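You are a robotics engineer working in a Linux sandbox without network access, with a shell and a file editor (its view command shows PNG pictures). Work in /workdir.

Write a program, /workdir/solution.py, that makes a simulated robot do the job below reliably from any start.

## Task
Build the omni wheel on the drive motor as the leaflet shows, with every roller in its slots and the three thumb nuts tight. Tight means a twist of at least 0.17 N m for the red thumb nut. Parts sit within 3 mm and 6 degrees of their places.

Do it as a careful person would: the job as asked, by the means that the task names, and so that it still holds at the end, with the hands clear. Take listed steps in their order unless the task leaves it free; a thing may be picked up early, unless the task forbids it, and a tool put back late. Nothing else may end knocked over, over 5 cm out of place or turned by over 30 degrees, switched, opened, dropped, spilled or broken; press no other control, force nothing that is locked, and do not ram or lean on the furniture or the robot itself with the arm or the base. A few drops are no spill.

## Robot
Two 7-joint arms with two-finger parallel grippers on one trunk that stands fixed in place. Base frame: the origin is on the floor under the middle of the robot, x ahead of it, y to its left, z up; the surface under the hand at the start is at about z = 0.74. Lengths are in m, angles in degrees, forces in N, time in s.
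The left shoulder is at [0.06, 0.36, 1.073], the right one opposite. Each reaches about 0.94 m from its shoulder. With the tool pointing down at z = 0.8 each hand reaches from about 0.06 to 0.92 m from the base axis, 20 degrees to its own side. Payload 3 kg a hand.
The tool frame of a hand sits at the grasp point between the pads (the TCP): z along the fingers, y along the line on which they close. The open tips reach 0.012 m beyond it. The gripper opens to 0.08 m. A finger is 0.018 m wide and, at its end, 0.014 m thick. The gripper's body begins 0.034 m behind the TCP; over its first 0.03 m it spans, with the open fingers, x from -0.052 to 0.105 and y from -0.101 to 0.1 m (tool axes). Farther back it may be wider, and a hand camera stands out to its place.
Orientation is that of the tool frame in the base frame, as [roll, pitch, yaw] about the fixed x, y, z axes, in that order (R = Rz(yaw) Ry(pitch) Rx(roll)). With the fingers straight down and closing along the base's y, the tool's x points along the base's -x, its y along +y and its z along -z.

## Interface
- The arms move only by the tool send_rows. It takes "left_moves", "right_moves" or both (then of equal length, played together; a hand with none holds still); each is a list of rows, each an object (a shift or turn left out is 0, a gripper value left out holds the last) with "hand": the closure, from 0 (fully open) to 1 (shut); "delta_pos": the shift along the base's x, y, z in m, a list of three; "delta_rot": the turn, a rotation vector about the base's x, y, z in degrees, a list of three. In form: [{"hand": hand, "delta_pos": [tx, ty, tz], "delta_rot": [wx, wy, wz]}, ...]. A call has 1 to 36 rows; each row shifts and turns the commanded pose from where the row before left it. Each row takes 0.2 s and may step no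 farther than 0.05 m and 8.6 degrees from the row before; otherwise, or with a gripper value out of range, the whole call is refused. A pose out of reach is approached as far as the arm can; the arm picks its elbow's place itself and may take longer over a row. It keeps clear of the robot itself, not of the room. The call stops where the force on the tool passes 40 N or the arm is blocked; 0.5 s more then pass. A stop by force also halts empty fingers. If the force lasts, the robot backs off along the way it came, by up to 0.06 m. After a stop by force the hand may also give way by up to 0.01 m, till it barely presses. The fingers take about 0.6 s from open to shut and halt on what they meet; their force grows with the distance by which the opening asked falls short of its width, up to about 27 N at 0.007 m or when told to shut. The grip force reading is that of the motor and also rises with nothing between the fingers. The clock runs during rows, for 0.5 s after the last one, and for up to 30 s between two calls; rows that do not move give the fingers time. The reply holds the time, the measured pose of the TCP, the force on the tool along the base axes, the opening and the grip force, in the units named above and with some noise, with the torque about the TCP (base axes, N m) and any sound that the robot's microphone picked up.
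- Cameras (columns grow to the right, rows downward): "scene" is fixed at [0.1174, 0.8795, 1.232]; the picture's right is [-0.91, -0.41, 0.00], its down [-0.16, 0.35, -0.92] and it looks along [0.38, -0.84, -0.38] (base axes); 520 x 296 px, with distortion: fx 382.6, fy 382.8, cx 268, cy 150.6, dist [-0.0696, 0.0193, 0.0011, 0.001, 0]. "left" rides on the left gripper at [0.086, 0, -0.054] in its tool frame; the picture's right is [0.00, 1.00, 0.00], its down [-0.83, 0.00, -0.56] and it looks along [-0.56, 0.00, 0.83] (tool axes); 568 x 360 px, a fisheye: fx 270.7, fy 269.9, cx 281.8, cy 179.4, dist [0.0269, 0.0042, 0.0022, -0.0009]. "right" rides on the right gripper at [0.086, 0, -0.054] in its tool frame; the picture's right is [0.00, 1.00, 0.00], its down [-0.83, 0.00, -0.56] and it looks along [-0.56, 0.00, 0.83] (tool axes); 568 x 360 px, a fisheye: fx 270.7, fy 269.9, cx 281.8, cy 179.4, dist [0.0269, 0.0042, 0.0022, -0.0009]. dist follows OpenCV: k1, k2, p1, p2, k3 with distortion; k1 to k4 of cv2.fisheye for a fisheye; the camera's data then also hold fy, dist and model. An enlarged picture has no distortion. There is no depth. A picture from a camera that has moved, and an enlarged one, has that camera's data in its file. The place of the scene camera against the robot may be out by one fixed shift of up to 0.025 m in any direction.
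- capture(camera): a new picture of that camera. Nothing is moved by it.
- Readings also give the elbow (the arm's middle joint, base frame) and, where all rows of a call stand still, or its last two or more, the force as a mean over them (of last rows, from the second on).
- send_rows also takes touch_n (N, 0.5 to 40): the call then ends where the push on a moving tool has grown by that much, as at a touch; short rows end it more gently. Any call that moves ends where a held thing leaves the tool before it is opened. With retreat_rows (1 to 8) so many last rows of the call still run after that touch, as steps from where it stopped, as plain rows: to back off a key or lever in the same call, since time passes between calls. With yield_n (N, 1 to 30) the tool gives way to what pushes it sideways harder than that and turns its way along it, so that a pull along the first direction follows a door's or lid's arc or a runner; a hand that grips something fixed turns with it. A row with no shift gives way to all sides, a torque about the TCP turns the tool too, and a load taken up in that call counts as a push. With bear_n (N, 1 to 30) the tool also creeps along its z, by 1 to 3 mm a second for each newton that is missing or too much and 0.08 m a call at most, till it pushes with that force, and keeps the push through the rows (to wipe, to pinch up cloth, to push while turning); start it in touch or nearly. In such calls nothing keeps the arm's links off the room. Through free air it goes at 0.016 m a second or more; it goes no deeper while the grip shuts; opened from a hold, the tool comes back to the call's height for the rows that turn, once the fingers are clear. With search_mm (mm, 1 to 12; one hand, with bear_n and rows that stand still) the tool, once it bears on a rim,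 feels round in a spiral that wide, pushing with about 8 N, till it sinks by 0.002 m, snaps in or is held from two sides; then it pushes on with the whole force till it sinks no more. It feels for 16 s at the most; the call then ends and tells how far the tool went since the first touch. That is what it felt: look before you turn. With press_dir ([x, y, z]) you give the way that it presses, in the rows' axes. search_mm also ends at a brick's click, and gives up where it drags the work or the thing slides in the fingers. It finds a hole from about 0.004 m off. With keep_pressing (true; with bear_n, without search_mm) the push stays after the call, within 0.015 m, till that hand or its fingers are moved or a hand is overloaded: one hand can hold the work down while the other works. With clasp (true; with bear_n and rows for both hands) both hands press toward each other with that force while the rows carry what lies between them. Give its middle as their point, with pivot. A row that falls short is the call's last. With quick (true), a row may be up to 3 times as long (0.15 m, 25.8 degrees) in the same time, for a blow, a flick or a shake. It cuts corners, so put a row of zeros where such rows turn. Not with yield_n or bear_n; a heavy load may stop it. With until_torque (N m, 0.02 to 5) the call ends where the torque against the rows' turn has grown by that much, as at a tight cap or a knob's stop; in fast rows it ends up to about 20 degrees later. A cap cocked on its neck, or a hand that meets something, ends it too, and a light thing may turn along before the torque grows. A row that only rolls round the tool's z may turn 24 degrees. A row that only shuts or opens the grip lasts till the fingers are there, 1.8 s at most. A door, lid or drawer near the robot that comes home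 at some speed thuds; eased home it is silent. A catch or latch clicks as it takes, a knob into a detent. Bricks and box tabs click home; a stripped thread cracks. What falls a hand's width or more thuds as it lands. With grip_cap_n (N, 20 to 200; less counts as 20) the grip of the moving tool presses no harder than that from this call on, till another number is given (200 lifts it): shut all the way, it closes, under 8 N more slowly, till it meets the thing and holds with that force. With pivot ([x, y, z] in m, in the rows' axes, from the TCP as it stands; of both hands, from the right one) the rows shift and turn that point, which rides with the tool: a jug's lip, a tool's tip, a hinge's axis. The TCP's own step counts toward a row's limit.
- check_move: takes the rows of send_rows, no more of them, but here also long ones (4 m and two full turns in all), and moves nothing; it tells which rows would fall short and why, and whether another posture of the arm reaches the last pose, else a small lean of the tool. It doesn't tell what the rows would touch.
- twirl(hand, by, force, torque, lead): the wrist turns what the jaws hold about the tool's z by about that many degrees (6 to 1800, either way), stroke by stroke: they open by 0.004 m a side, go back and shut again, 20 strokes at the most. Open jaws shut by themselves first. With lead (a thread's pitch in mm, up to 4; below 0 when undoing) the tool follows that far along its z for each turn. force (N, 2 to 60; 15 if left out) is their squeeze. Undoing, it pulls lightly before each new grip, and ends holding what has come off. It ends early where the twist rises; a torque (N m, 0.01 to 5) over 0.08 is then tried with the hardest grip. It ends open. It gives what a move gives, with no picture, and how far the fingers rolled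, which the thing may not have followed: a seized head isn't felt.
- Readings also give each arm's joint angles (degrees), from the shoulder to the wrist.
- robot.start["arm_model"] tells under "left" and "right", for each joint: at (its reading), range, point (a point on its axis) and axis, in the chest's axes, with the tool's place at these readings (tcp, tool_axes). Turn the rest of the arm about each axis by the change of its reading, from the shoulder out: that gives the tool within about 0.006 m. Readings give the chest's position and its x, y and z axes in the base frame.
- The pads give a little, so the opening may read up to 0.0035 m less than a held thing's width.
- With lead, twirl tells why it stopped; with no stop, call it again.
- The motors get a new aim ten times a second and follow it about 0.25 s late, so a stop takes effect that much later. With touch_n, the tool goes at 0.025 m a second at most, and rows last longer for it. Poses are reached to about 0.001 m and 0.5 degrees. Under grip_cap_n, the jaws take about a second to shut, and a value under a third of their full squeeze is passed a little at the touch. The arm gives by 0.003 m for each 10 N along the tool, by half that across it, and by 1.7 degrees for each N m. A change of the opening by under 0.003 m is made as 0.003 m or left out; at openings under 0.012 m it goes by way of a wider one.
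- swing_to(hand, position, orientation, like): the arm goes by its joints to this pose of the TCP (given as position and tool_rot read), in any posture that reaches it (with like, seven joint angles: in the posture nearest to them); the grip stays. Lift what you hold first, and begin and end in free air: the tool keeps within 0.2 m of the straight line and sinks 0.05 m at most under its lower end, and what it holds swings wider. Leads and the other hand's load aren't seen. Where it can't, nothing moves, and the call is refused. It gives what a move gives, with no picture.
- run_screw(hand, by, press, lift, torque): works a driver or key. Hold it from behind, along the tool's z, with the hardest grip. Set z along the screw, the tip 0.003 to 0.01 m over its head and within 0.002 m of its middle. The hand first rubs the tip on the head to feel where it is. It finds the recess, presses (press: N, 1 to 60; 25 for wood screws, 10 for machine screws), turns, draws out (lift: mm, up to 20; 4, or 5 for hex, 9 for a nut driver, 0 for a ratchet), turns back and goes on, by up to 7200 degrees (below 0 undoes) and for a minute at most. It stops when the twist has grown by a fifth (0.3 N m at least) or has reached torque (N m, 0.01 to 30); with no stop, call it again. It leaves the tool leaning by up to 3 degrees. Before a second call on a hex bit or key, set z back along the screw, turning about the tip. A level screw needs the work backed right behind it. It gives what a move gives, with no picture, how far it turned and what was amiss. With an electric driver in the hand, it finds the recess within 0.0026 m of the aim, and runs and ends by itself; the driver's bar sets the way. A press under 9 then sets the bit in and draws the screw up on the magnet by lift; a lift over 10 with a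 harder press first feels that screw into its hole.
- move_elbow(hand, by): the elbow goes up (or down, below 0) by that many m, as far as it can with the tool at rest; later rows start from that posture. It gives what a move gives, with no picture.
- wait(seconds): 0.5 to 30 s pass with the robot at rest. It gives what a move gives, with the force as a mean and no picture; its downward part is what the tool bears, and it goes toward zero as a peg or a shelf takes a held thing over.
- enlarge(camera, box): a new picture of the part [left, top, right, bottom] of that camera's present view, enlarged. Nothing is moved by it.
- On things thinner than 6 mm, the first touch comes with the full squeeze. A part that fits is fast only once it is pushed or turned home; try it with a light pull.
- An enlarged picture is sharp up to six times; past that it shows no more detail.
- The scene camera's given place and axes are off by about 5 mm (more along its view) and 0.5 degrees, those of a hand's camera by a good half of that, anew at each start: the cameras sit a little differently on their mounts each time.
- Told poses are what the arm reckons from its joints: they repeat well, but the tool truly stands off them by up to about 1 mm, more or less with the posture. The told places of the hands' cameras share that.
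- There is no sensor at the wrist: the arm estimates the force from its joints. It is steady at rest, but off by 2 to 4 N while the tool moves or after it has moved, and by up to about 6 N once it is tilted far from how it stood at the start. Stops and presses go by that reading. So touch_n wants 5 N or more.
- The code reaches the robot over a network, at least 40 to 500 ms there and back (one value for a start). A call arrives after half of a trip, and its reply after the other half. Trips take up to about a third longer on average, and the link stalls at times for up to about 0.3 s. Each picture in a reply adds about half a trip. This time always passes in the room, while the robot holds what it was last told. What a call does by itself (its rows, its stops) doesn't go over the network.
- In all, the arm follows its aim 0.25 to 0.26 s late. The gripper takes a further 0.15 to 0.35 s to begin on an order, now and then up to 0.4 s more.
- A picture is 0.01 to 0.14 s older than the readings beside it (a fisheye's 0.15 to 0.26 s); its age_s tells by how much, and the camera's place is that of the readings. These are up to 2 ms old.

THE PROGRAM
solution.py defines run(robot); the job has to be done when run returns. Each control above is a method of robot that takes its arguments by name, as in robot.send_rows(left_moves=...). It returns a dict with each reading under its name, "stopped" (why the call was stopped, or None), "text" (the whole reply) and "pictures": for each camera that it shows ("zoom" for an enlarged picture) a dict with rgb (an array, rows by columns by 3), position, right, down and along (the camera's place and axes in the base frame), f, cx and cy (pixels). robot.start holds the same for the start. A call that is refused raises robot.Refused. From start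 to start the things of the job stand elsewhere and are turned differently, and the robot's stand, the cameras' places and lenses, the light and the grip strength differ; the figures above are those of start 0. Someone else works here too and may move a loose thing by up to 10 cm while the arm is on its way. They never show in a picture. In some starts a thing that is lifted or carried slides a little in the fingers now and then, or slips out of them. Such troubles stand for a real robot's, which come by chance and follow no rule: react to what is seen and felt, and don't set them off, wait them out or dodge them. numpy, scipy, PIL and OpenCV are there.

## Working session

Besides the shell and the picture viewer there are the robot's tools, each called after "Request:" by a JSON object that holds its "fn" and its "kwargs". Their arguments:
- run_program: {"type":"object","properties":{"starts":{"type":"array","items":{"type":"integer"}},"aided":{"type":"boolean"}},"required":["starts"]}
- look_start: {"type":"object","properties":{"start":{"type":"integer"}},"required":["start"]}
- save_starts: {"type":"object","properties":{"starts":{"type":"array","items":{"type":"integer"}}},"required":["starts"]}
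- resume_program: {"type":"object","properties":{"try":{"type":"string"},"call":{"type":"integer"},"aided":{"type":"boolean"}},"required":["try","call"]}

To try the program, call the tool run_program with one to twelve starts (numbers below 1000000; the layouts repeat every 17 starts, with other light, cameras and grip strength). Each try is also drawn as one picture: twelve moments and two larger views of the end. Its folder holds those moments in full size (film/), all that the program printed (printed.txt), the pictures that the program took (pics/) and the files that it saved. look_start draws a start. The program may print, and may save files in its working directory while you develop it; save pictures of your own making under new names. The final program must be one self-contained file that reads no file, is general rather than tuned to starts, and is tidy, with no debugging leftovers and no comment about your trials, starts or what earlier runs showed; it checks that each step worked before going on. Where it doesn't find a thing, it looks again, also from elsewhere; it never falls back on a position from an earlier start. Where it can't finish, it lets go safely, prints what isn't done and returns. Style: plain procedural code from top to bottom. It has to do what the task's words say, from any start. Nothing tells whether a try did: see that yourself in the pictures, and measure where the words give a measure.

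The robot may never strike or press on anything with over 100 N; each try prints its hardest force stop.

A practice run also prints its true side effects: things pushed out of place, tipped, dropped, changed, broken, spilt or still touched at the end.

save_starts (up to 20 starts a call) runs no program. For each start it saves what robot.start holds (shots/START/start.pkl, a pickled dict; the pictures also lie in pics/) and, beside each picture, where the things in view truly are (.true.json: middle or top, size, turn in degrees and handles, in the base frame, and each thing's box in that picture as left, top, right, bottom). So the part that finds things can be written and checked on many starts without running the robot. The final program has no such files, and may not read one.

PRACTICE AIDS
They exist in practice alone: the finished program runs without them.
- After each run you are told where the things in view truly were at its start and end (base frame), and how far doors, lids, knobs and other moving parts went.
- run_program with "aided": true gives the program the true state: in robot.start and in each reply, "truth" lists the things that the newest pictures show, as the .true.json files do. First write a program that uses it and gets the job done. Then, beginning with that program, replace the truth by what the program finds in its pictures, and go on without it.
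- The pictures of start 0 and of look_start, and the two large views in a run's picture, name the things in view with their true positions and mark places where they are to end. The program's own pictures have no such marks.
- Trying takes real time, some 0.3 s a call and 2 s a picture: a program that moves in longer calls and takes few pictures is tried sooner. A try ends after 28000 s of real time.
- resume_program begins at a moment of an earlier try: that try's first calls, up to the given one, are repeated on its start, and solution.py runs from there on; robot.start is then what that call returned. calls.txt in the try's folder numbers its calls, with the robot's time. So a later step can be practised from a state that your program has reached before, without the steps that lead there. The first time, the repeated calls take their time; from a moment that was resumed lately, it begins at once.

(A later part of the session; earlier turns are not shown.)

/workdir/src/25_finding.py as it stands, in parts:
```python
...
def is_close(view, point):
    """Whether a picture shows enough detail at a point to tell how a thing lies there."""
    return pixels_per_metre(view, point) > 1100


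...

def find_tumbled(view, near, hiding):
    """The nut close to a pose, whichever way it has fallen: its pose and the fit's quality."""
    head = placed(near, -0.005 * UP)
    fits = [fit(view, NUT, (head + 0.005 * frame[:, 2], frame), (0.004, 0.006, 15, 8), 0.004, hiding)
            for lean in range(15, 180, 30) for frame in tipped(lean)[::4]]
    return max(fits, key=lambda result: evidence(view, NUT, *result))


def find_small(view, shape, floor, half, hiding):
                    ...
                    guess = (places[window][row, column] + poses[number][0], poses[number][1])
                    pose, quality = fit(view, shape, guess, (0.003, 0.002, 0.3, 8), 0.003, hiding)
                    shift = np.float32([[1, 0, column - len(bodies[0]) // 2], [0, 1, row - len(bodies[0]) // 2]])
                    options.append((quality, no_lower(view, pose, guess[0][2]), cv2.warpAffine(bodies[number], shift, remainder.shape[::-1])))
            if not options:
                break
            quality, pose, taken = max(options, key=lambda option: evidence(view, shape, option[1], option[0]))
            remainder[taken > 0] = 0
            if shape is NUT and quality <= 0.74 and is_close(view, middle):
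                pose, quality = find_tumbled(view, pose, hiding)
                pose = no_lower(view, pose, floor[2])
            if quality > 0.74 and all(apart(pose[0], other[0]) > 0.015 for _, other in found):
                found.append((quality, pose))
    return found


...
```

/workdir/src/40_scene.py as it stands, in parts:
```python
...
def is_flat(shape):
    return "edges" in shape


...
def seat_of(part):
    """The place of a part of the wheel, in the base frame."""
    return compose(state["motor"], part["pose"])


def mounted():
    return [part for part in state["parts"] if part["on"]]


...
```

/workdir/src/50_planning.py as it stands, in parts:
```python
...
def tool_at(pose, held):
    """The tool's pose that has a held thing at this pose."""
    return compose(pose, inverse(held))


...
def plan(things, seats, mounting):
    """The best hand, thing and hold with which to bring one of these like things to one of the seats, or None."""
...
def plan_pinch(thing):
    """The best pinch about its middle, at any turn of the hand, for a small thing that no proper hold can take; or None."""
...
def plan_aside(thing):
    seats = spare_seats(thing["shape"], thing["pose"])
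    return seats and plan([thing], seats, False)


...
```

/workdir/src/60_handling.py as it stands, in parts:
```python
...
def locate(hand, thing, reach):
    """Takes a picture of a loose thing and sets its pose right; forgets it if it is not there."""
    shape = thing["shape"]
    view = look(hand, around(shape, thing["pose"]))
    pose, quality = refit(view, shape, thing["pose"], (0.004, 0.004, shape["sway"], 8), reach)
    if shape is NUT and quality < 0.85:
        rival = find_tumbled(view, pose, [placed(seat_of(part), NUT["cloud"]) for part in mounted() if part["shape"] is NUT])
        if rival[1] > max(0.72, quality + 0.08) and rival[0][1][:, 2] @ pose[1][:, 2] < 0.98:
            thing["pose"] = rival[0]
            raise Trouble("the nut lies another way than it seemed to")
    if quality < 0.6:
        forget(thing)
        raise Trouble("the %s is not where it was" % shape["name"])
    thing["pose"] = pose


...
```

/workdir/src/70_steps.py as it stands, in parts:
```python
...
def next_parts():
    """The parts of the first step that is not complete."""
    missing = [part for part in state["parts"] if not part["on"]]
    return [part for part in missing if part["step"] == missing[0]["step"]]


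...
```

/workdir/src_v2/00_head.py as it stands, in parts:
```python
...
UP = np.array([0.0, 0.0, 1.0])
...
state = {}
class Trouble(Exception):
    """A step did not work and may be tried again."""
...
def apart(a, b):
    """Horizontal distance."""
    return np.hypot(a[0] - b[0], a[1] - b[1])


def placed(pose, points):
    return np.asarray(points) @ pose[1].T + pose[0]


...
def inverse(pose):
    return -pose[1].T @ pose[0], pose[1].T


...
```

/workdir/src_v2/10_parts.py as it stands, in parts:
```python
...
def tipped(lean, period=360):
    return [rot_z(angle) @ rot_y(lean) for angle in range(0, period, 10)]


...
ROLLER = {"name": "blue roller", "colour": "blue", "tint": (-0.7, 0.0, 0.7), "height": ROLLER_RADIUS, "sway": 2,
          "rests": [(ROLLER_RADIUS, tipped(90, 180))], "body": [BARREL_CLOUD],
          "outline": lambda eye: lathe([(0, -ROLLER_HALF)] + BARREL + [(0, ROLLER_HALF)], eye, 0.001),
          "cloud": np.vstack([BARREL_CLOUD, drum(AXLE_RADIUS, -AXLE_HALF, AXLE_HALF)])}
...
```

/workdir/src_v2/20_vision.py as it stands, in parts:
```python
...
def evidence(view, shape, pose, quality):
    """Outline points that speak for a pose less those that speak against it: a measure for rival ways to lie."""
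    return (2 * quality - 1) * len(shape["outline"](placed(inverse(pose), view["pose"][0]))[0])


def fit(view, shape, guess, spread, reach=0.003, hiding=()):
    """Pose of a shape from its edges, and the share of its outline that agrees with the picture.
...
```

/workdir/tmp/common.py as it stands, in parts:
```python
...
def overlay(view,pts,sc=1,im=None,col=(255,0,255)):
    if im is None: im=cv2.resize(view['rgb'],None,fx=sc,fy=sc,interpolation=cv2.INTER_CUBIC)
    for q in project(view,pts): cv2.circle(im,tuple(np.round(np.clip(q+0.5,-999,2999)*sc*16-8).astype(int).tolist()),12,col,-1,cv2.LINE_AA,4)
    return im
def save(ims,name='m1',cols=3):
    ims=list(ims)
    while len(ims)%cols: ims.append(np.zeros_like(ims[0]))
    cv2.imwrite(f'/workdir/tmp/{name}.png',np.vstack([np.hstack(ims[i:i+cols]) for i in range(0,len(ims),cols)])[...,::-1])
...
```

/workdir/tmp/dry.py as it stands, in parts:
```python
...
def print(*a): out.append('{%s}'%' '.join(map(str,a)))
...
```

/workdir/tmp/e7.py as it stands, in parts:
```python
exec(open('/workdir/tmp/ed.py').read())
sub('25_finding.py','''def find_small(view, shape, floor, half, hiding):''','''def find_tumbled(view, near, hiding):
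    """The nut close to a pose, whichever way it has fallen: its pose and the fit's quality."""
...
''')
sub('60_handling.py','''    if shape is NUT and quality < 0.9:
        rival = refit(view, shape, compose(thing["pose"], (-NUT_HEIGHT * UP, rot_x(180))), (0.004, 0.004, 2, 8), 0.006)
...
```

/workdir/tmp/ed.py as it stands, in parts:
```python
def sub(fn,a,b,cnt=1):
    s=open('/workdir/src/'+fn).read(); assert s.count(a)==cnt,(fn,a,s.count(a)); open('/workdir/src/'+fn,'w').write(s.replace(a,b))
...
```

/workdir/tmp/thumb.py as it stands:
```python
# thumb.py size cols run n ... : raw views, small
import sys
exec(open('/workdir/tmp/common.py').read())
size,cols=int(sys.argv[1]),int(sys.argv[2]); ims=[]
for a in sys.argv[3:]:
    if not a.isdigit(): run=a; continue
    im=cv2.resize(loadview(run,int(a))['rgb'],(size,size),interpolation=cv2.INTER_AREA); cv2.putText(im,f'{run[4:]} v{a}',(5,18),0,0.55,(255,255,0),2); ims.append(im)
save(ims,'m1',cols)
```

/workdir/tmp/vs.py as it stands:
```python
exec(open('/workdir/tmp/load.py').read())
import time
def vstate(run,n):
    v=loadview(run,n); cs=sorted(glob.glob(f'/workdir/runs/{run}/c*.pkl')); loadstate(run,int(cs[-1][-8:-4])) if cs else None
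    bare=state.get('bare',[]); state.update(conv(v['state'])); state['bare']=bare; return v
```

View /workdir/tmp/m1.png

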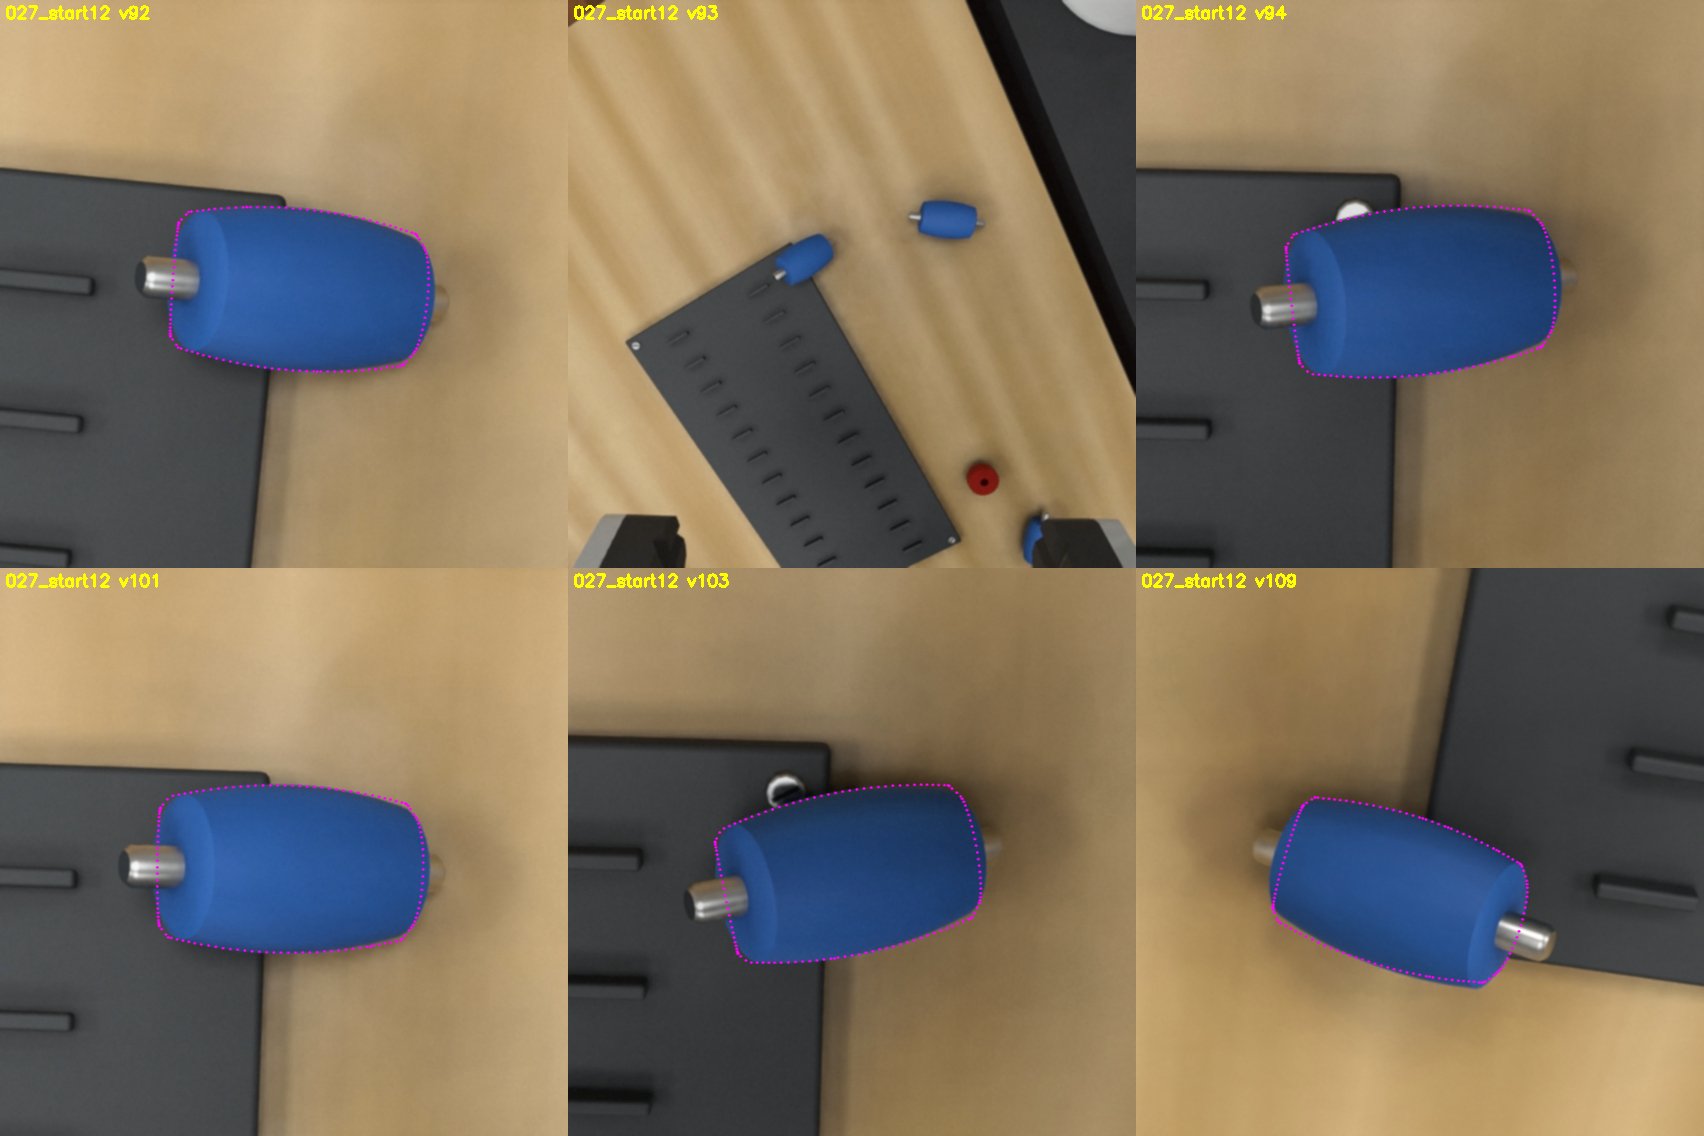

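```bash
cd /workdir && cat src/00_head.py src/10_parts.py; cat tmp/common.py tmp/load.py
```

```text
"""Builds the omni wheel on the drive motor in the order of the leaflet.

Bush, grey plate, six rollers, orange plate, six rollers, white plate, clamp ring, three thumb nuts.
Parts are found by fitting their outlines to the hand cameras' pictures. Lengths are in m, angles
in degrees unless said otherwise. A pose is a pair (position, rotation matrix) in the base frame.
"""
import cv2
import numpy as np
from scipy.optimize import least_squares
from scipy.spatial.transform import Rotation

HANDS = ("left", "right")
UP = np.array([0.0, 0.0, 1.0])
DOWN = np.diag([-1.0, 1.0, -1.0])
state = {}


class Trouble(Exception):
    """A step did not work and may be tried again."""


# ---------------------------------------------------------------- geometry

def turn(vector):
    """Rotation matrix of a rotation vector in radians."""
    return cv2.Rodrigues(np.asarray(vector, float))[0]


def rot_x(angle):
    return turn([np.radians(angle), 0, 0])


def rot_y(angle):
    return turn([0, np.radians(angle), 0])


def rot_z(angle):
    return turn([0, 0, np.radians(angle)])


def heading(vector):
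    return np.degrees(np.arctan2(vector[1], vector[0]))


def direction(angle):
    return np.array([np.cos(np.radians(angle)), np.sin(np.radians(angle)), 0.0])


def wrap(angle, period=360.0):
    return (angle + period / 2) % period - period / 2


def lean_of(axis):
    """Angle between an axis and the vertical."""
    return np.degrees(np.arccos(min(1.0, abs(axis[2]))))


def apart(a, b):
    """Horizontal distance."""
    return np.hypot(a[0] - b[0], a[1] - b[1])


def placed(pose, points):
    return np.asarray(points) @ pose[1].T + pose[0]


def compose(outer, inner):
    return placed(outer, inner[0]), outer[1] @ inner[1]


def inverse(pose):
    return -pose[1].T @ pose[0], pose[1].T


def raised(pose, height):
    return pose[0] + height * UP, pose[1]


def backed(pose, distance):
    return pose[0] - distance * pose[1][:, 2], pose[1]


def circle(radius, z, count, centre=(0.0, 0.0)):
    angles = np.arange(count) * 2 * np.pi / count
    return np.c_[centre[0] + radius * np.cos(angles), centre[1] + radius * np.sin(angles), np.full(count, z)]


def box(xs, ys, zs, step=1.0):
    """Points that fill a box."""
    axes = [np.linspace(a, b, 1 + max(1, int(np.ceil((b - a) / step)))) for a, b in (xs, ys, zs)]
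    return np.stack(np.meshgrid(*axes), -1).reshape(-1, 3)


# ---------------------------------------------------------------- the parts

TABLE = 0.74
BOLT_CIRCLE = 0.029
HUB_RADIUS = 0.044
STAR_RADIUS = 0.0745
GAP_HALF = 0.01975
ROLLER_CIRCLE = 0.0625
ROLLER_RADIUS = 0.0125
ROLLER_HALF = 0.019
AXLE_RADIUS = 0.003
AXLE_HALF = 0.027
POCKET_SINK = 0.0035
BASE_HALF = 0.0641
BASE_TOP = 0.0089
BODY_RADIUS = 0.0399
FLANGE_TOP = 0.0658
SHAFT_TOP = 0.108
STUD_TOP = 0.131
NUT_RADIUS = 0.0125
NUT_HEIGHT = 0.016
BUSH_RADIUS = 0.0124
BUSH_HEIGHT = 0.044
LEAFLET_HALF = 0.21
STUDS = [BOLT_CIRCLE * direction(120 * k) for k in range(3)]

# A shape is a dict. outline(eye): the edges that an eye at this place in the shape's frame sees. cloud: points on its hull.
# height: that of its frame over the table. sway: how far it may lean there. rests: the ways in which it may lie, the
# usual one first, each as the height of its frame and the turns that it may have.


def stacked(pieces):
    return tuple(np.vstack(part) for part in zip(*pieces))


def rim(radius, z, count, centre=(0.0, 0.0), outward=1.0):
    """Outline of a level circle: points, normals and tangents."""
    normals = circle(1.0, 0.0, count)
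    return circle(radius, z, count, centre), outward * normals, np.cross(UP, normals)


def line(start, end, z, count):
    """Outline of a level straight edge that has the solid on its left."""
    start, end = np.r_[start, z], np.r_[end, z]
    tangent = (end - start) / np.linalg.norm(end - start)
    points = start + (np.arange(count)[:, None] + 0.5) / count * (end - start)
    return points, np.tile(np.cross(tangent, UP), (count, 1)), np.tile(tangent, (count, 1))


def turned(piece, angle):
    return tuple(part @ rot_z(angle).T for part in piece)


def chosen(piece, keep):
    return tuple(part[keep] for part in piece)


def facing_away(piece, eye):
    """The top edges whose side walls the eye does not see."""
    return chosen(piece, np.sum(piece[1] * (eye - piece[0]), 1) < 0)


def not_behind(piece, eye, radius, top, centre=(0.0, 0.0)):
    """The points that an upright cylinder does not hide from the eye."""
    start, ray = piece[0][:, :2] - centre[:2], eye - piece[0]
    share = np.clip(-np.sum(start * ray[:, :2], 1) / (np.sum(ray[:, :2] ** 2, 1) + 1e-12),
                    0, np.maximum(0, (top - piece[0][:, 2]) / ray[:, 2]))
    return chosen(piece, np.linalg.norm(start + share[:, None] * ray[:, :2], axis=1) > radius)


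def lathe(profile, eye, step, centre=(0.0, 0.0)):
    """Silhouette of a convex body turned about z; the profile lists (radius, z) from below."""
    profile = np.array(profile, float)
    offset = np.r_[centre[:2], 0.0]
    eye = eye - offset
    far, bearing = max(1e-6, np.hypot(eye[0], eye[1])), np.arctan2(eye[1], eye[0])
    edges = np.diff(profile, axis=0)
    lengths = np.linalg.norm(edges, axis=1)
    faces = np.c_[edges[:, 1], -edges[:, 0]] / lengths[:, None]
    pieces = [(np.zeros((0, 3)),) * 3]
    for (r, z), edge, length, (out, up) in zip(profile, edges, lengths, faces):
        cosine = (r - up * (eye[2] - z) / out) / far if out > 1e-6 else 2.0
        if abs(cosine) < 0.98:
            count = max(1, round(length / step))
            stations = np.array([r, z]) + (np.arange(count)[:, None] + 0.5) / count * edge
            for angle in (bearing + np.arccos(cosine), bearing - np.arccos(cosine)):
                radial = np.array([np.cos(angle), np.sin(angle), 0.0])
                pieces.append((stations[:, :1] * radial + stations[:, 1:] * UP + offset,
                               np.tile(out * radial + up * UP, (count, 1)),
                               np.tile(edge[0] * radial + edge[1] * UP, (count, 1)) / length))
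    for (r, z), below, above in zip(profile[1:-1], faces[:-1], faces[1:]):
        points, radial, tangents = rim(r, z, max(12, round(2 * np.pi * r / step)))
        front = [np.sum((out * radial + up * UP) * (eye - points), 1) > 0 for out, up in (below, above)]
        normals = (below[0] + above[0]) * radial + (below[1] + above[1]) * UP
        pieces.append(chosen((points + offset, normals, tangents), front[0] != front[1]))
    return stacked(pieces)


def drum(radius, bottom, top, centre=(0.0, 0.0)):
    """Points on the top and the two rims of an upright cylinder."""
    rings = [(r, top) for r in np.arange(radius, 0, -0.008)] + [(radius, bottom)]
    return np.vstack([circle(r, z, max(8, round(r * 1200)), centre) for r, z in rings])


def tipped(lean, period=360):
    return [rot_z(angle) @ rot_y(lean) for angle in range(0, period, 10)]


def bolt_holes(radius):
    return stacked([rim(radius, 0.0, 14, BOLT_CIRCLE * direction(60 * k), -1.0) for k in range(6)])


def star_plate(colour, thickness, gaps_at):
    """A star plate. Its frame lies in the top face with x through a bolt hole; gaps_at is the angle of a gap."""
    holes = stacked([bolt_holes(0.0037), rim(0.013, 0.0, 30, outward=-1.0)])
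    sector = stacked([chosen(rim(HUB_RADIUS, 0.0, 90), np.abs(wrap(np.arange(90) * 4.0)) < 22),
                      line((0.044, GAP_HALF), (0.057, GAP_HALF), 0.0, 6),
                      line((0.057, -GAP_HALF), (0.044, -GAP_HALF), 0.0, 6),
                      turned(line((STAR_RADIUS, -0.011), (STAR_RADIUS, 0.011), 0.0, 9), 30)])
    outer = stacked([turned(sector, gaps_at + 60 * k) for k in range(6)])
    return {"name": colour + " star plate", "colour": colour, "height": thickness, "radius": STAR_RADIUS, "gaps_at": gaps_at, "sway": 2,
            "edges": stacked([holes, outer]), "outline": lambda eye: stacked([holes, facing_away(outer, eye)]),
            "cloud": drum(STAR_RADIUS + 0.001, -thickness, 0.0)}


def motor_outline(eye):
    """The motor's frame lies on the table, with x through a stud."""
    foot = rim(BODY_RADIUS, BASE_TOP, 60)
    pieces = [not_behind(stacked([facing_away(BASE_EDGES, eye), BASE_SCREWS]), eye, BODY_RADIUS + 0.004, FLANGE_TOP),
              chosen(foot, np.sum(foot[1] * (eye - foot[0]), 1) > 0.02), rim(0.03815, FLANGE_TOP, 60),
              lathe([(0.008, FLANGE_TOP + 0.002), (0.008, SHAFT_TOP - 0.002)], eye, 0.003), rim(0.00655, SHAFT_TOP, 24)]
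    for stud in STUDS:
        pieces += [lathe([(0.0029, FLANGE_TOP + 0.002), (0.003, STUD_TOP - 0.002)], eye, 0.003, stud),
                   rim(0.002, STUD_TOP, 12, stud)]
    return stacked(pieces)


def nut_outline(eye, sharp=False):
    """The nut's frame lies in its top face. In a sharp picture that face's rim is clearer than the knurled side."""
    head, above = lathe(NUT_HEAD, eye, 0.001), eye[2] / np.linalg.norm(eye)
    if above > 0.25:
        return stacked([rim(0.0115, 0.0, 60) if sharp else head, rim(0.00335, 0.0, 24, outward=-1.0)])
    if above > -0.5:
        return stacked([head, lathe(NUT_BOSS, eye, 0.001)])
    return stacked([head, rim(0.0068, -NUT_HEIGHT, 44), rim(0.0042, -NUT_HEIGHT, 28, outward=-1.0)])


BASE_EDGES = stacked([turned(line((BASE_HALF, -0.06), (BASE_HALF, 0.06), BASE_TOP, 30), 90 * k) for k in range(4)])
BASE_SCREWS = stacked([turned(rim(0.00335, BASE_TOP + 0.001, 12, (0.04485, 0.04485)), 90 * k) for k in range(4)])
MOTOR = {"name": "drive motor", "outline": motor_outline,
         "cloud": np.vstack([circle(0.08, 0.0, 12), circle(0.023, STUD_TOP, 12)])}
GREY = star_plate("grey", 0.012, 0)
ORANGE = star_plate("orange", 0.028, 30)
WHITE = star_plate("white", 0.008, 30)
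RING_EDGES = stacked([bolt_holes(0.00373), rim(0.0186, 0.0, 40, outward=-1.0), rim(0.0387, 0.0, 80)])
RING = {"name": "clamp ring", "colour": "metal", "height": 0.007, "radius": 0.039, "sway": 2, "cloud": drum(0.039, -0.007, 0.0),
        "edges": RING_EDGES, "outline": lambda eye: RING_EDGES}
BARREL = ([(0.0088, -ROLLER_HALF)] + [(ROLLER_RADIUS - 6.7 * z * z, z) for z in np.linspace(-0.0177, 0.0177, 9)]
          + [(0.0088, ROLLER_HALF)])
BARREL_CLOUD = np.vstack([circle(r, z, 16) for r, z in BARREL])
ROLLER = {"name": "blue roller", "colour": "blue", "tint": (-0.7, 0.0, 0.7), "height": ROLLER_RADIUS, "sway": 2,
          "rests": [(ROLLER_RADIUS, tipped(90, 180))], "body": [BARREL_CLOUD],
          "outline": lambda eye: lathe([(0, -ROLLER_HALF)] + BARREL + [(0, ROLLER_HALF)], eye, 0.001),
          "cloud": np.vstack([BARREL_CLOUD, drum(AXLE_RADIUS, -AXLE_HALF, AXLE_HALF)])}
NUT_HEAD = [(0, -0.01), (0.0116, -0.01), (0.0122, -0.009), (0.0122, -0.001), (0.0115, 0.0), (0, 0.0)]
NUT_BOSS = [(0, -NUT_HEIGHT), (0.0066, -NUT_HEIGHT), (0.007, 0.0004 - NUT_HEIGHT), (0.007, -0.0105)]
NUT = {"name": "red thumb nut", "colour": "red", "height": NUT_HEIGHT, "sway": 2, "bore": 0.003,
       "outline": nut_outline, "sharp outline": lambda eye: nut_outline(eye, True),
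       "rests": [(NUT_HEIGHT, [np.eye(3)]), (0.0, [rot_x(180)])]
       + [(z, tipped(lean)[k:k + 12]) for z, lean in ((0.0158, 49), (0.0122, 90)) for k in (0, 12, 24)],
       "body": [drum(NUT_RADIUS, -0.01, 0.0), drum(0.007, -NUT_HEIGHT, -0.01)],
       "cloud": drum(NUT_RADIUS, -NUT_HEIGHT, 0.0)}
BUSH_WALL = [(0, -BUSH_HEIGHT), (0.0118, -BUSH_HEIGHT), (BUSH_RADIUS, 0.0006 - BUSH_HEIGHT), (BUSH_RADIUS, -0.0006),
             (0.0118, 0.0), (0, 0.0)]
BUSH_CLOUD = drum(BUSH_RADIUS, -BUSH_HEIGHT, 0.0)
BUSH = {"name": "brass bush", "colour": "brass", "height": BUSH_HEIGHT, "sway": 0.5, "bore": 0.009,
        "rests": [(BUSH_HEIGHT, [np.eye(3)]), (BUSH_RADIUS, tipped(90, 180))],
        "outline": lambda eye: stacked([lathe(BUSH_WALL, eye, 0.0015)] + [rim(0.00833, 0.0, 36, outward=-1.0)] * int(eye[2] > 0.06)),
        "body": [BUSH_CLOUD], "cloud": BUSH_CLOUD}
LEAFLET_CLOUD = box((0.0, 0.3), (-LEAFLET_HALF - 0.005, LEAFLET_HALF + 0.005), (0.0, 0.0), 0.012) @ rot_y(-60).T


import glob,pickle,json,sys
src=''.join(open(f).read() for f in sorted(glob.glob('/workdir/src/*.py')))
exec(compile(src,'sol','exec'))
np.set_printoptions(precision=2,suppress=True,linewidth=200)
MR=np.array([[0,1,0],[-0.8265,0,-0.563],[-0.563,0,0.8265]]).T; _U,_,_V=np.linalg.svd(MR);MR=_U@_V
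def oldview(d,m=np.zeros(6)):
    A=np.array([d['right'],d['down'],d['along']]).T; U,_,V=np.linalg.svd(A); Rt=U@V@MR.T
    tool=(d['tool'][0],Rt); m=np.array(m,float)
    return dict(rgb=d['rgb'],image=cv2.GaussianBlur(d['rgb'].astype(np.float32),(0,0),0.8),f=d['f'],centre=np.array([d['cx'],d['cy']]),tool=tool,
       pose=compose(tool,(np.array([0.086,0,-0.0547])+m[:3]/1000,turn(np.radians(m[3:]))@MR)),hand=[])
def overlay(view,pts,sc=1,im=None,col=(255,0,255)):
    if im is None: im=cv2.resize(view['rgb'],None,fx=sc,fy=sc,interpolation=cv2.INTER_CUBIC)
    for q in project(view,pts): cv2.circle(im,tuple(np.round(np.clip(q+0.5,-999,2999)*sc*16-8).astype(int).tolist()),12,col,-1,cv2.LINE_AA,4)
    return im
def save(ims,name='m1',cols=3):
    ims=list(ims)
    while len(ims)%cols: ims.append(np.zeros_like(ims[0]))
    cv2.imwrite(f'/workdir/tmp/{name}.png',np.vstack([np.hstack(ims[i:i+cols]) for i in range(0,len(ims),cols)])[...,::-1])
def truth(s): 
    return json.load(open(f'/workdir/shots/{s}/pics/000_left.true.json'))['things']

def loadview(run,n,mount=None):
    d=pickle.load(open(f'/workdir/runs/{run}/v{n:03d}.pkl','rb')); d['rgb']=d['image']=d['image'] if d['image'].ndim==3 else cv2.imdecode(d['image'],1); d['n']=n; d['image']=d['image'].astype(np.float32)
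    if not d['hand']: d['hand']=finger_clouds(d['tool'],d['opening'])
    if mount is not None: d['pose']=camera_on(d['tool'],mount)
    return d
def runtruth(run): return pickle.load(open(f'/workdir/runs/{run}/truth.pkl','rb'))
S9=[1,2,3,6,9,10,11,12,13,14]
exec(open('/workdir/tmp/common.py').read())
SH={s['name']:s for s in SHAPES}
def conv(x):
    if isinstance(x,dict): return {k:conv(v) for k,v in x.items()}
    if isinstance(x,list): return [conv(v) for v in x]
    if isinstance(x,str) and x.startswith('@'): return SH[x[1:]]
    return x
class R: pass
def loadstate(run,c):
    s=conv(pickle.load(open(f'/workdir/runs/{run}/c{c:04d}.pkl','rb'))); r=R(); r.start=s.pop('_start'); rd=s.pop('_reading')
    state.clear(); state.update(s,robot=r,reading=rd)
```

```bash
cd /workdir && cp -r src src_v3 && cat tmp/ed.py && python3 - <<'E'
exec(open('/workdir/tmp/ed.py').read())
sub('25_finding.py','''def find_tumbled(view, near, hiding):
    """The nut close to a pose, whichever way it has fallen: its pose and the fit's quality."""
    head = placed(near, -0.005 * UP)
    fits = [fit(view, NUT, (head + 0.005 * frame[:, 2], frame), (0.004, 0.006, 15, 8), 0.004, hiding)
            for lean in range(15, 180, 30) for frame in tipped(lean)[::4]]
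    return max(fits, key=lambda result: evidence(view, NUT, *result))
''','''def find_tumbled(view, shape, near, hiding):
    """A small thing close to a pose, whichever way it has fallen: its pose and the fit's quality."""
    middle = shape["body"][0][:, 2].min() / 2 + shape["body"][0][:, 2].max() / 2
    fits = [fit(view, shape, (placed(near, middle * UP) - middle * frame[:, 2], frame), (0.004, 0.006, 15, 8), 0.004, hiding)
            for lean in range(15, 180 if shape is NUT else 90, 30) for frame in tipped(lean)[::4]]
    return max(fits, key=lambda result: evidence(view, shape, *result))
''')
sub('25_finding.py','''            if shape is NUT and quality <= 0.74 and is_close(view, middle):
                pose, quality = find_tumbled(view, pose, hiding)
''','''            if quality <= 0.74 and is_close(view, middle):
                pose, quality = find_tumbled(view, shape, pose, hiding)
''')
sub('60_handling.py','''    if shape is NUT and quality < 0.85:
        rival = find_tumbled(view, pose, [placed(seat_of(part), NUT["cloud"]) for part in mounted() if part["shape"] is NUT])
        if rival[1] > max(0.72, quality + 0.08) and rival[0][1][:, 2] @ pose[1][:, 2] < 0.98:
            thing["pose"] = rival[0]
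            raise Trouble("the nut lies another way than it seemed to")
''','''    if not is_flat(shape) and quality < (0.85 if shape is NUT else 0.6):
        rival = find_tumbled(view, shape, pose, [placed(seat_of(part), shape["cloud"]) for part in mounted() if part["shape"] is shape])
        if rival[1] > max(0.72, quality + 0.08) and rival[0][1][:, 2] @ pose[1][:, 2] < 0.98:
            thing["pose"] = rival[0]
            raise Trouble("the %s lies another way than it seemed to" % shape["name"])
''')
E
cat > tmp/t1.py <<'E'
exec(open('/workdir/tmp/vs.py').read())
ims=[]
for n in (92,94,101,103,105,107,109,111):
    v=vstate('027_start12',n)
    name,g,p,q=pickle.load(open(f'/workdir/runs/027_start12/f{n:03d}.pkl','rb'))
    t=time.time(); pose,qq=find_tumbled(v,ROLLER,p,[]); print(n,q,'->',qq,pose[0]*1000,pose[1][:,2],time.time()-t)
    im=v['rgb'].copy(); pts=ROLLER['outline'](placed(inverse(pose),v['pose'][0]))[0]; ims.append(overlay(v,placed(pose,pts),im=im))
    th={"shape":ROLLER,"pose":pose}
    state["things"]=[o for o in state["things"] if apart(o["pose"][0],pose[0])>0.02]+[th]; state["failed"]=[]
    for c in (plan([th],[seat_of(p) for p in next_parts()],True), plan_aside(th), plan_pinch(th)):
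        if c: g=tool_at(c['pose'],c['way']['held']); print('   ',c['hand'],'%.2f'%c['cost'],c['way']['width'],g[0]*1000,g[1][:,2],g[1][:,1])
        else: print('    None')
save([cv2.resize(i,None,fx=.6,fy=.6) for i in ims],'m1',4)
E
python3 tmp/t1.py; sed -n 1,400p runs/027_start4/log.txt | grep -n "INJECT\|TROUBLE\|note\|SEARCH" | tail -60 | cut -c1-150 | head -50
```

```text
def sub(fn,a,b,cnt=1):
    s=open('/workdir/src/'+fn).read(); assert s.count(a)==cnt,(fn,a,s.count(a)); open('/workdir/src/'+fn,'w').write(s.replace(a,b))
import os; os.chdir('/workdir/src')
92 0.48120300751879697 -> 0.9290780141843972 [ 356.45 -280.73  760.41] [0.87 0.04 0.5 ] 2.075352668762207
    None
    right 3.53 0.025 [ 358.57 -276.33  769.15] [-0.09 -0.48 -0.88] [ 0.24  0.84 -0.48]
    left 0.84 0.016 [ 361.16 -279.47  770.03] [-0.39 -0.11 -0.91] [ 0.26 -0.97  0.  ]
94 0.4732824427480916 -> 0.9197080291970803 [ 356.55 -281.48  759.34] [0.87 0.04 0.48] 1.7855958938598633
    None
    right 3.75 0.025 [ 359.14 -285.46  768.17] [-0.14  0.44 -0.89] [-0.3   0.83  0.46]
    left 0.84 0.016 [ 361.27 -280.21  768.97] [-0.39 -0.11 -0.91] [ 0.26 -0.97  0.  ]
101 0.4772727272727273 -> 0.927536231884058 [ 356.64 -280.5   760.5 ] [0.87 0.04 0.49] 1.9761722087860107
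    None
    left 3.83 0.025 [ 358.33 -280.37  770.37] [-0.04 -0.01 -1.  ] [-0.05  1.   -0.  ]
    left 0.84 0.016 [ 361.36 -279.23  770.12] [-0.39 -0.11 -0.91] [ 0.26 -0.97  0.  ]
103 0.46153846153846156 -> 0.9347826086956522 [ 356.61 -281.27  758.82] [0.88 0.05 0.47] 2.190634250640869
    left 3.41 0.038 [ 349.11 -276.78  772.46] [ 0.46 -0.28 -0.84] [-0.88 -0.05 -0.47]
    right 3.85 0.025 [ 358.59 -281.21  768.65] [-0.07  0.   -1.  ] [-0.06  1.    0.01]
    left 0.84 0.016 [ 361.32 -280.01  768.45] [-0.39 -0.11 -0.91] [ 0.26 -0.97  0.  ]
105 0.4846153846153846 -> 0.9338235294117647 [ 356.38 -280.49  758.75] [0.87 0.05 0.48] 1.845085620880127
    left 3.68 0.038 [ 348.65 -275.86  772.21] [ 0.48 -0.29 -0.83] [-0.87 -0.05 -0.48]
    right 3.77 0.025 [ 358.48 -276.47  767.69] [-0.08 -0.43 -0.9 ] [ 0.2   0.88 -0.44]
    left 0.84 0.016 [ 361.1  -279.22  768.37] [-0.39 -0.11 -0.91] [ 0.26 -0.97 -0.  ]
107 0.44696969696969696 -> 0.9022556390977443 [ 356.56 -280.98  757.72] [0.89 0.09 0.45] 1.9554314613342285
    None
    right 3.81 0.025 [ 358.75 -277.37  766.81] [-0.09 -0.38 -0.92] [ 0.1   0.92 -0.39]
    left 0.84 0.016 [ 361.28 -279.72  767.34] [-0.39 -0.11 -0.91] [ 0.26 -0.97 -0.  ]
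109 0.5 -> 0.9477611940298507 [ 356.55 -280.53  758.5 ] [0.89 0.03 0.46] 1.8415815830230713
    None
    right 3.75 0.025 [ 359.21 -284.17  767.44] [-0.14  0.4  -0.9 ] [-0.25  0.87  0.43]
    left 0.84 0.016 [ 361.26 -279.26  768.12] [-0.39 -0.11 -0.91] [ 0.26 -0.97  0.  ]
111 0.5441176470588235 -> 0.9323308270676691 [ 356.52 -281.01  758.06] [0.89 0.02 0.46] 1.8593568801879883
    None
    right 3.78 0.025 [ 359.04 -284.47  767.12] [-0.13  0.38 -0.91] [-0.23  0.89  0.4 ]
    left 0.84 0.016 [ 361.24 -279.75  767.69] [-0.39 -0.11 -0.91] [ 0.26 -0.97  0.  ]
201: 806.0 c523 note v95 lacking [('blue', 1)] loose 10
202: 812.7 c527 note v96 lacking [('blue', 1)] loose 10
203: 817.9 c531 note v97 lacking [('blue', 1)] loose 10
204: 824.9 c535 note v98 lacking [('blue', 1)] loose 10
205: 830.2 c539 note v99 lacking [('blue', 1)] loose 10
206: 842.3 c546 note v100 lacking [('blue', 1)] loose 10
207: 848.9 c550 note v101 lacking [('blue', 1)] loose 10
208: 855.0 c554 note v102 lacking [('blue', 1)] loose 10
209: 860.6 c558 note v103 lacking [('blue', 1)] loose 10
210: 865.9 c562 note v104 lacking [('blue', 1)] loose 10
211: 871.1 c566 note v105 lacking [('blue', 1)] loose 10
212: 876.7 c570 note v106 lacking [('blue', 1)] loose 10
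213: 891.3 c577 note v107 lacking [('blue', 1)] loose 10
291:1123.3 c745 SEARCH
292:1128.0 c749 note v137 lacking [('blue', 1)] loose 5
293:1141.6 c756 note v138 lacking [('blue', 1)] loose 5
294:1155.3 c763 note v139 lacking [('blue', 1)] loose 5
295:1162.3 c767 note v140 lacking [('blue', 1)] loose 5
296:1171.7 c771 note v141 lacking [('blue', 1)] loose 5
297:1178.0 c775 note v142 lacking [('blue', 1)] loose 5
298:1183.4 c779 note v143 lacking [('blue', 1)] loose 5
299:1189.7 c783 note v144 lacking [('blue', 1)] loose 5
300:1195.7 c787 note v145 lacking [('blue', 1)] loose 5
301:1202.2 c791 note v146 lacking [('blue', 1)] loose 5
302:1207.7 c795 note v147 lacking [('blue', 1)] loose 5
303:1216.4 c799 note v148 lacking [('blue', 1)] loose 5
304:1222.0 c803 note v149 lacking [('blue', 1)] loose 5
305:1236.0 c810 note v150 lacking [('blue', 1)] loose 5
306:1241.2 c814 note v151 lacking [('blue', 1)] loose 5
307:1247.3 c818 note v152 lacking [('blue', 1)] loose 5
308:1253.2 c822 note v153 lacking [('blue', 1)] loose 5
309:1260.3 c826 note v154 lacking [('blue', 1)] loose 5
310:1266.2 c830 note v155 lacking [('blue', 1)] loose 5
311:1271.8 c834 note v156 lacking [('blue', 1)] loose 5
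312:1288.4 c841 note v157 lacking [('blue', 1)] loose 5
313:1288.4 c841 TROUBLE Trying again: a blue roller is missing
322:1298.7 c847 SEARCH
323:1311.0 c853 note v159 lacking [('blue', 1)] loose 5
324:1320.6 c858 note v160 lacking [('blue', 1)] loose 5
325:1335.5 c865 note v161 lacking [('blue', 1)] loose 5
326:1342.8 c869 note v162 lacking [('blue', 1)] loose 5
327:1349.6 c873 note v163 lacking [('blue', 1)] loose 5
328:1356.1 c877 note v164 lacking [('blue', 1)] loose 5
329:1361.1 c881 note v165 lacking [('blue', 1)] loose 5
330:1367.0 c885 note v166 lacking [('blue', 1)] loose 5
331:1372.1 c889 note v167 lacking [('blue', 1)] loose 5
332:1378.4 c893 note v168 lacking [('blue', 1)] loose 5
333:1385.2 c897 note v169 lacking [('blue', 1)] loose 5
334:1391.9 c901 note v170 lacking [('blue', 1)] loose 5
335:1398.6 c905 note v171 lacking [('blue', 1)] loose 5
```

```bash
cd /workdir && grep -n "INJECT" runs/027_start4/log.txt | cut -c1-150; sed -n 185,201p runs/027_start4/log.txt | cut -c1-160; python3 tmp/thumb.py 420 4 027_start4 87 88 90 91 92 93 94 95
```

```text
87: 349.7 c223 INJECTED blue roller at [ 633.3 -110.8  916.2] d 109 opening 0.0
158: 547.4 c364 INJECTED blue roller at [592.7  30.6 927.2] d 62 opening 0.0
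190: 735.3 c480 INJECTED blue roller at [ 507.2 -115.9  914.8] d 107 opening 0.0
403:1630.9 c1053 INJECTED red thumb nut at [587.5 -55.4 915.3] d 37 opening 0.0
433:1780.4 c1123 INJECTED red thumb nut at [ 565.5 -135.7  911.2] d 110 opening 0.0
444:1818.9 c1144 INJECTED red thumb nut at [547.  -38.4 914.9] d 22 opening 0.0
 716.6 c468   fit v86 blue roller q=1.00 [ 0.4 -0.1  0.5] mm [-0.   0.1  0.1] deg
 719.5 c469   feel  [ 0.  -1.2  0.1] mm [ 0.1 -0.1 -0.2] deg F [0.2, 0.4, 1.7]
 724.3 c473   shut 0.037 20.3 [-0.1, -0.4, 1.6]
 730.9 c477   ! send_rows  | heard: thud
 735.3 c480   shut 0.0 16.3 [-1.3, -0.3, 0.9]
 735.3 c480 INJECTED blue roller at [ 507.2 -115.9  914.8] d 107 opening 0.0
 735.3 c480 TROUBLE Trying again: injected drop
 736.6 c481 SEARCH
 740.9 c485 note v87 lacking [('blue', 1)] loose 10
 754.5 c492 note v88 lacking [('blue', 1)] loose 10
 767.1 c499 note v89 lacking [('blue', 1)] loose 10
 775.2 c503 note v90 lacking [('blue', 1)] loose 10
 783.6 c507 note v91 lacking [('blue', 1)] loose 10
 789.9 c511 note v92 lacking [('blue', 1)] loose 10
 795.0 c515 note v93 lacking [('blue', 1)] loose 10
 800.8 c519 note v94 lacking [('blue', 1)] loose 10
 806.0 c523 note v95 lacking [('blue', 1)] loose 10
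```

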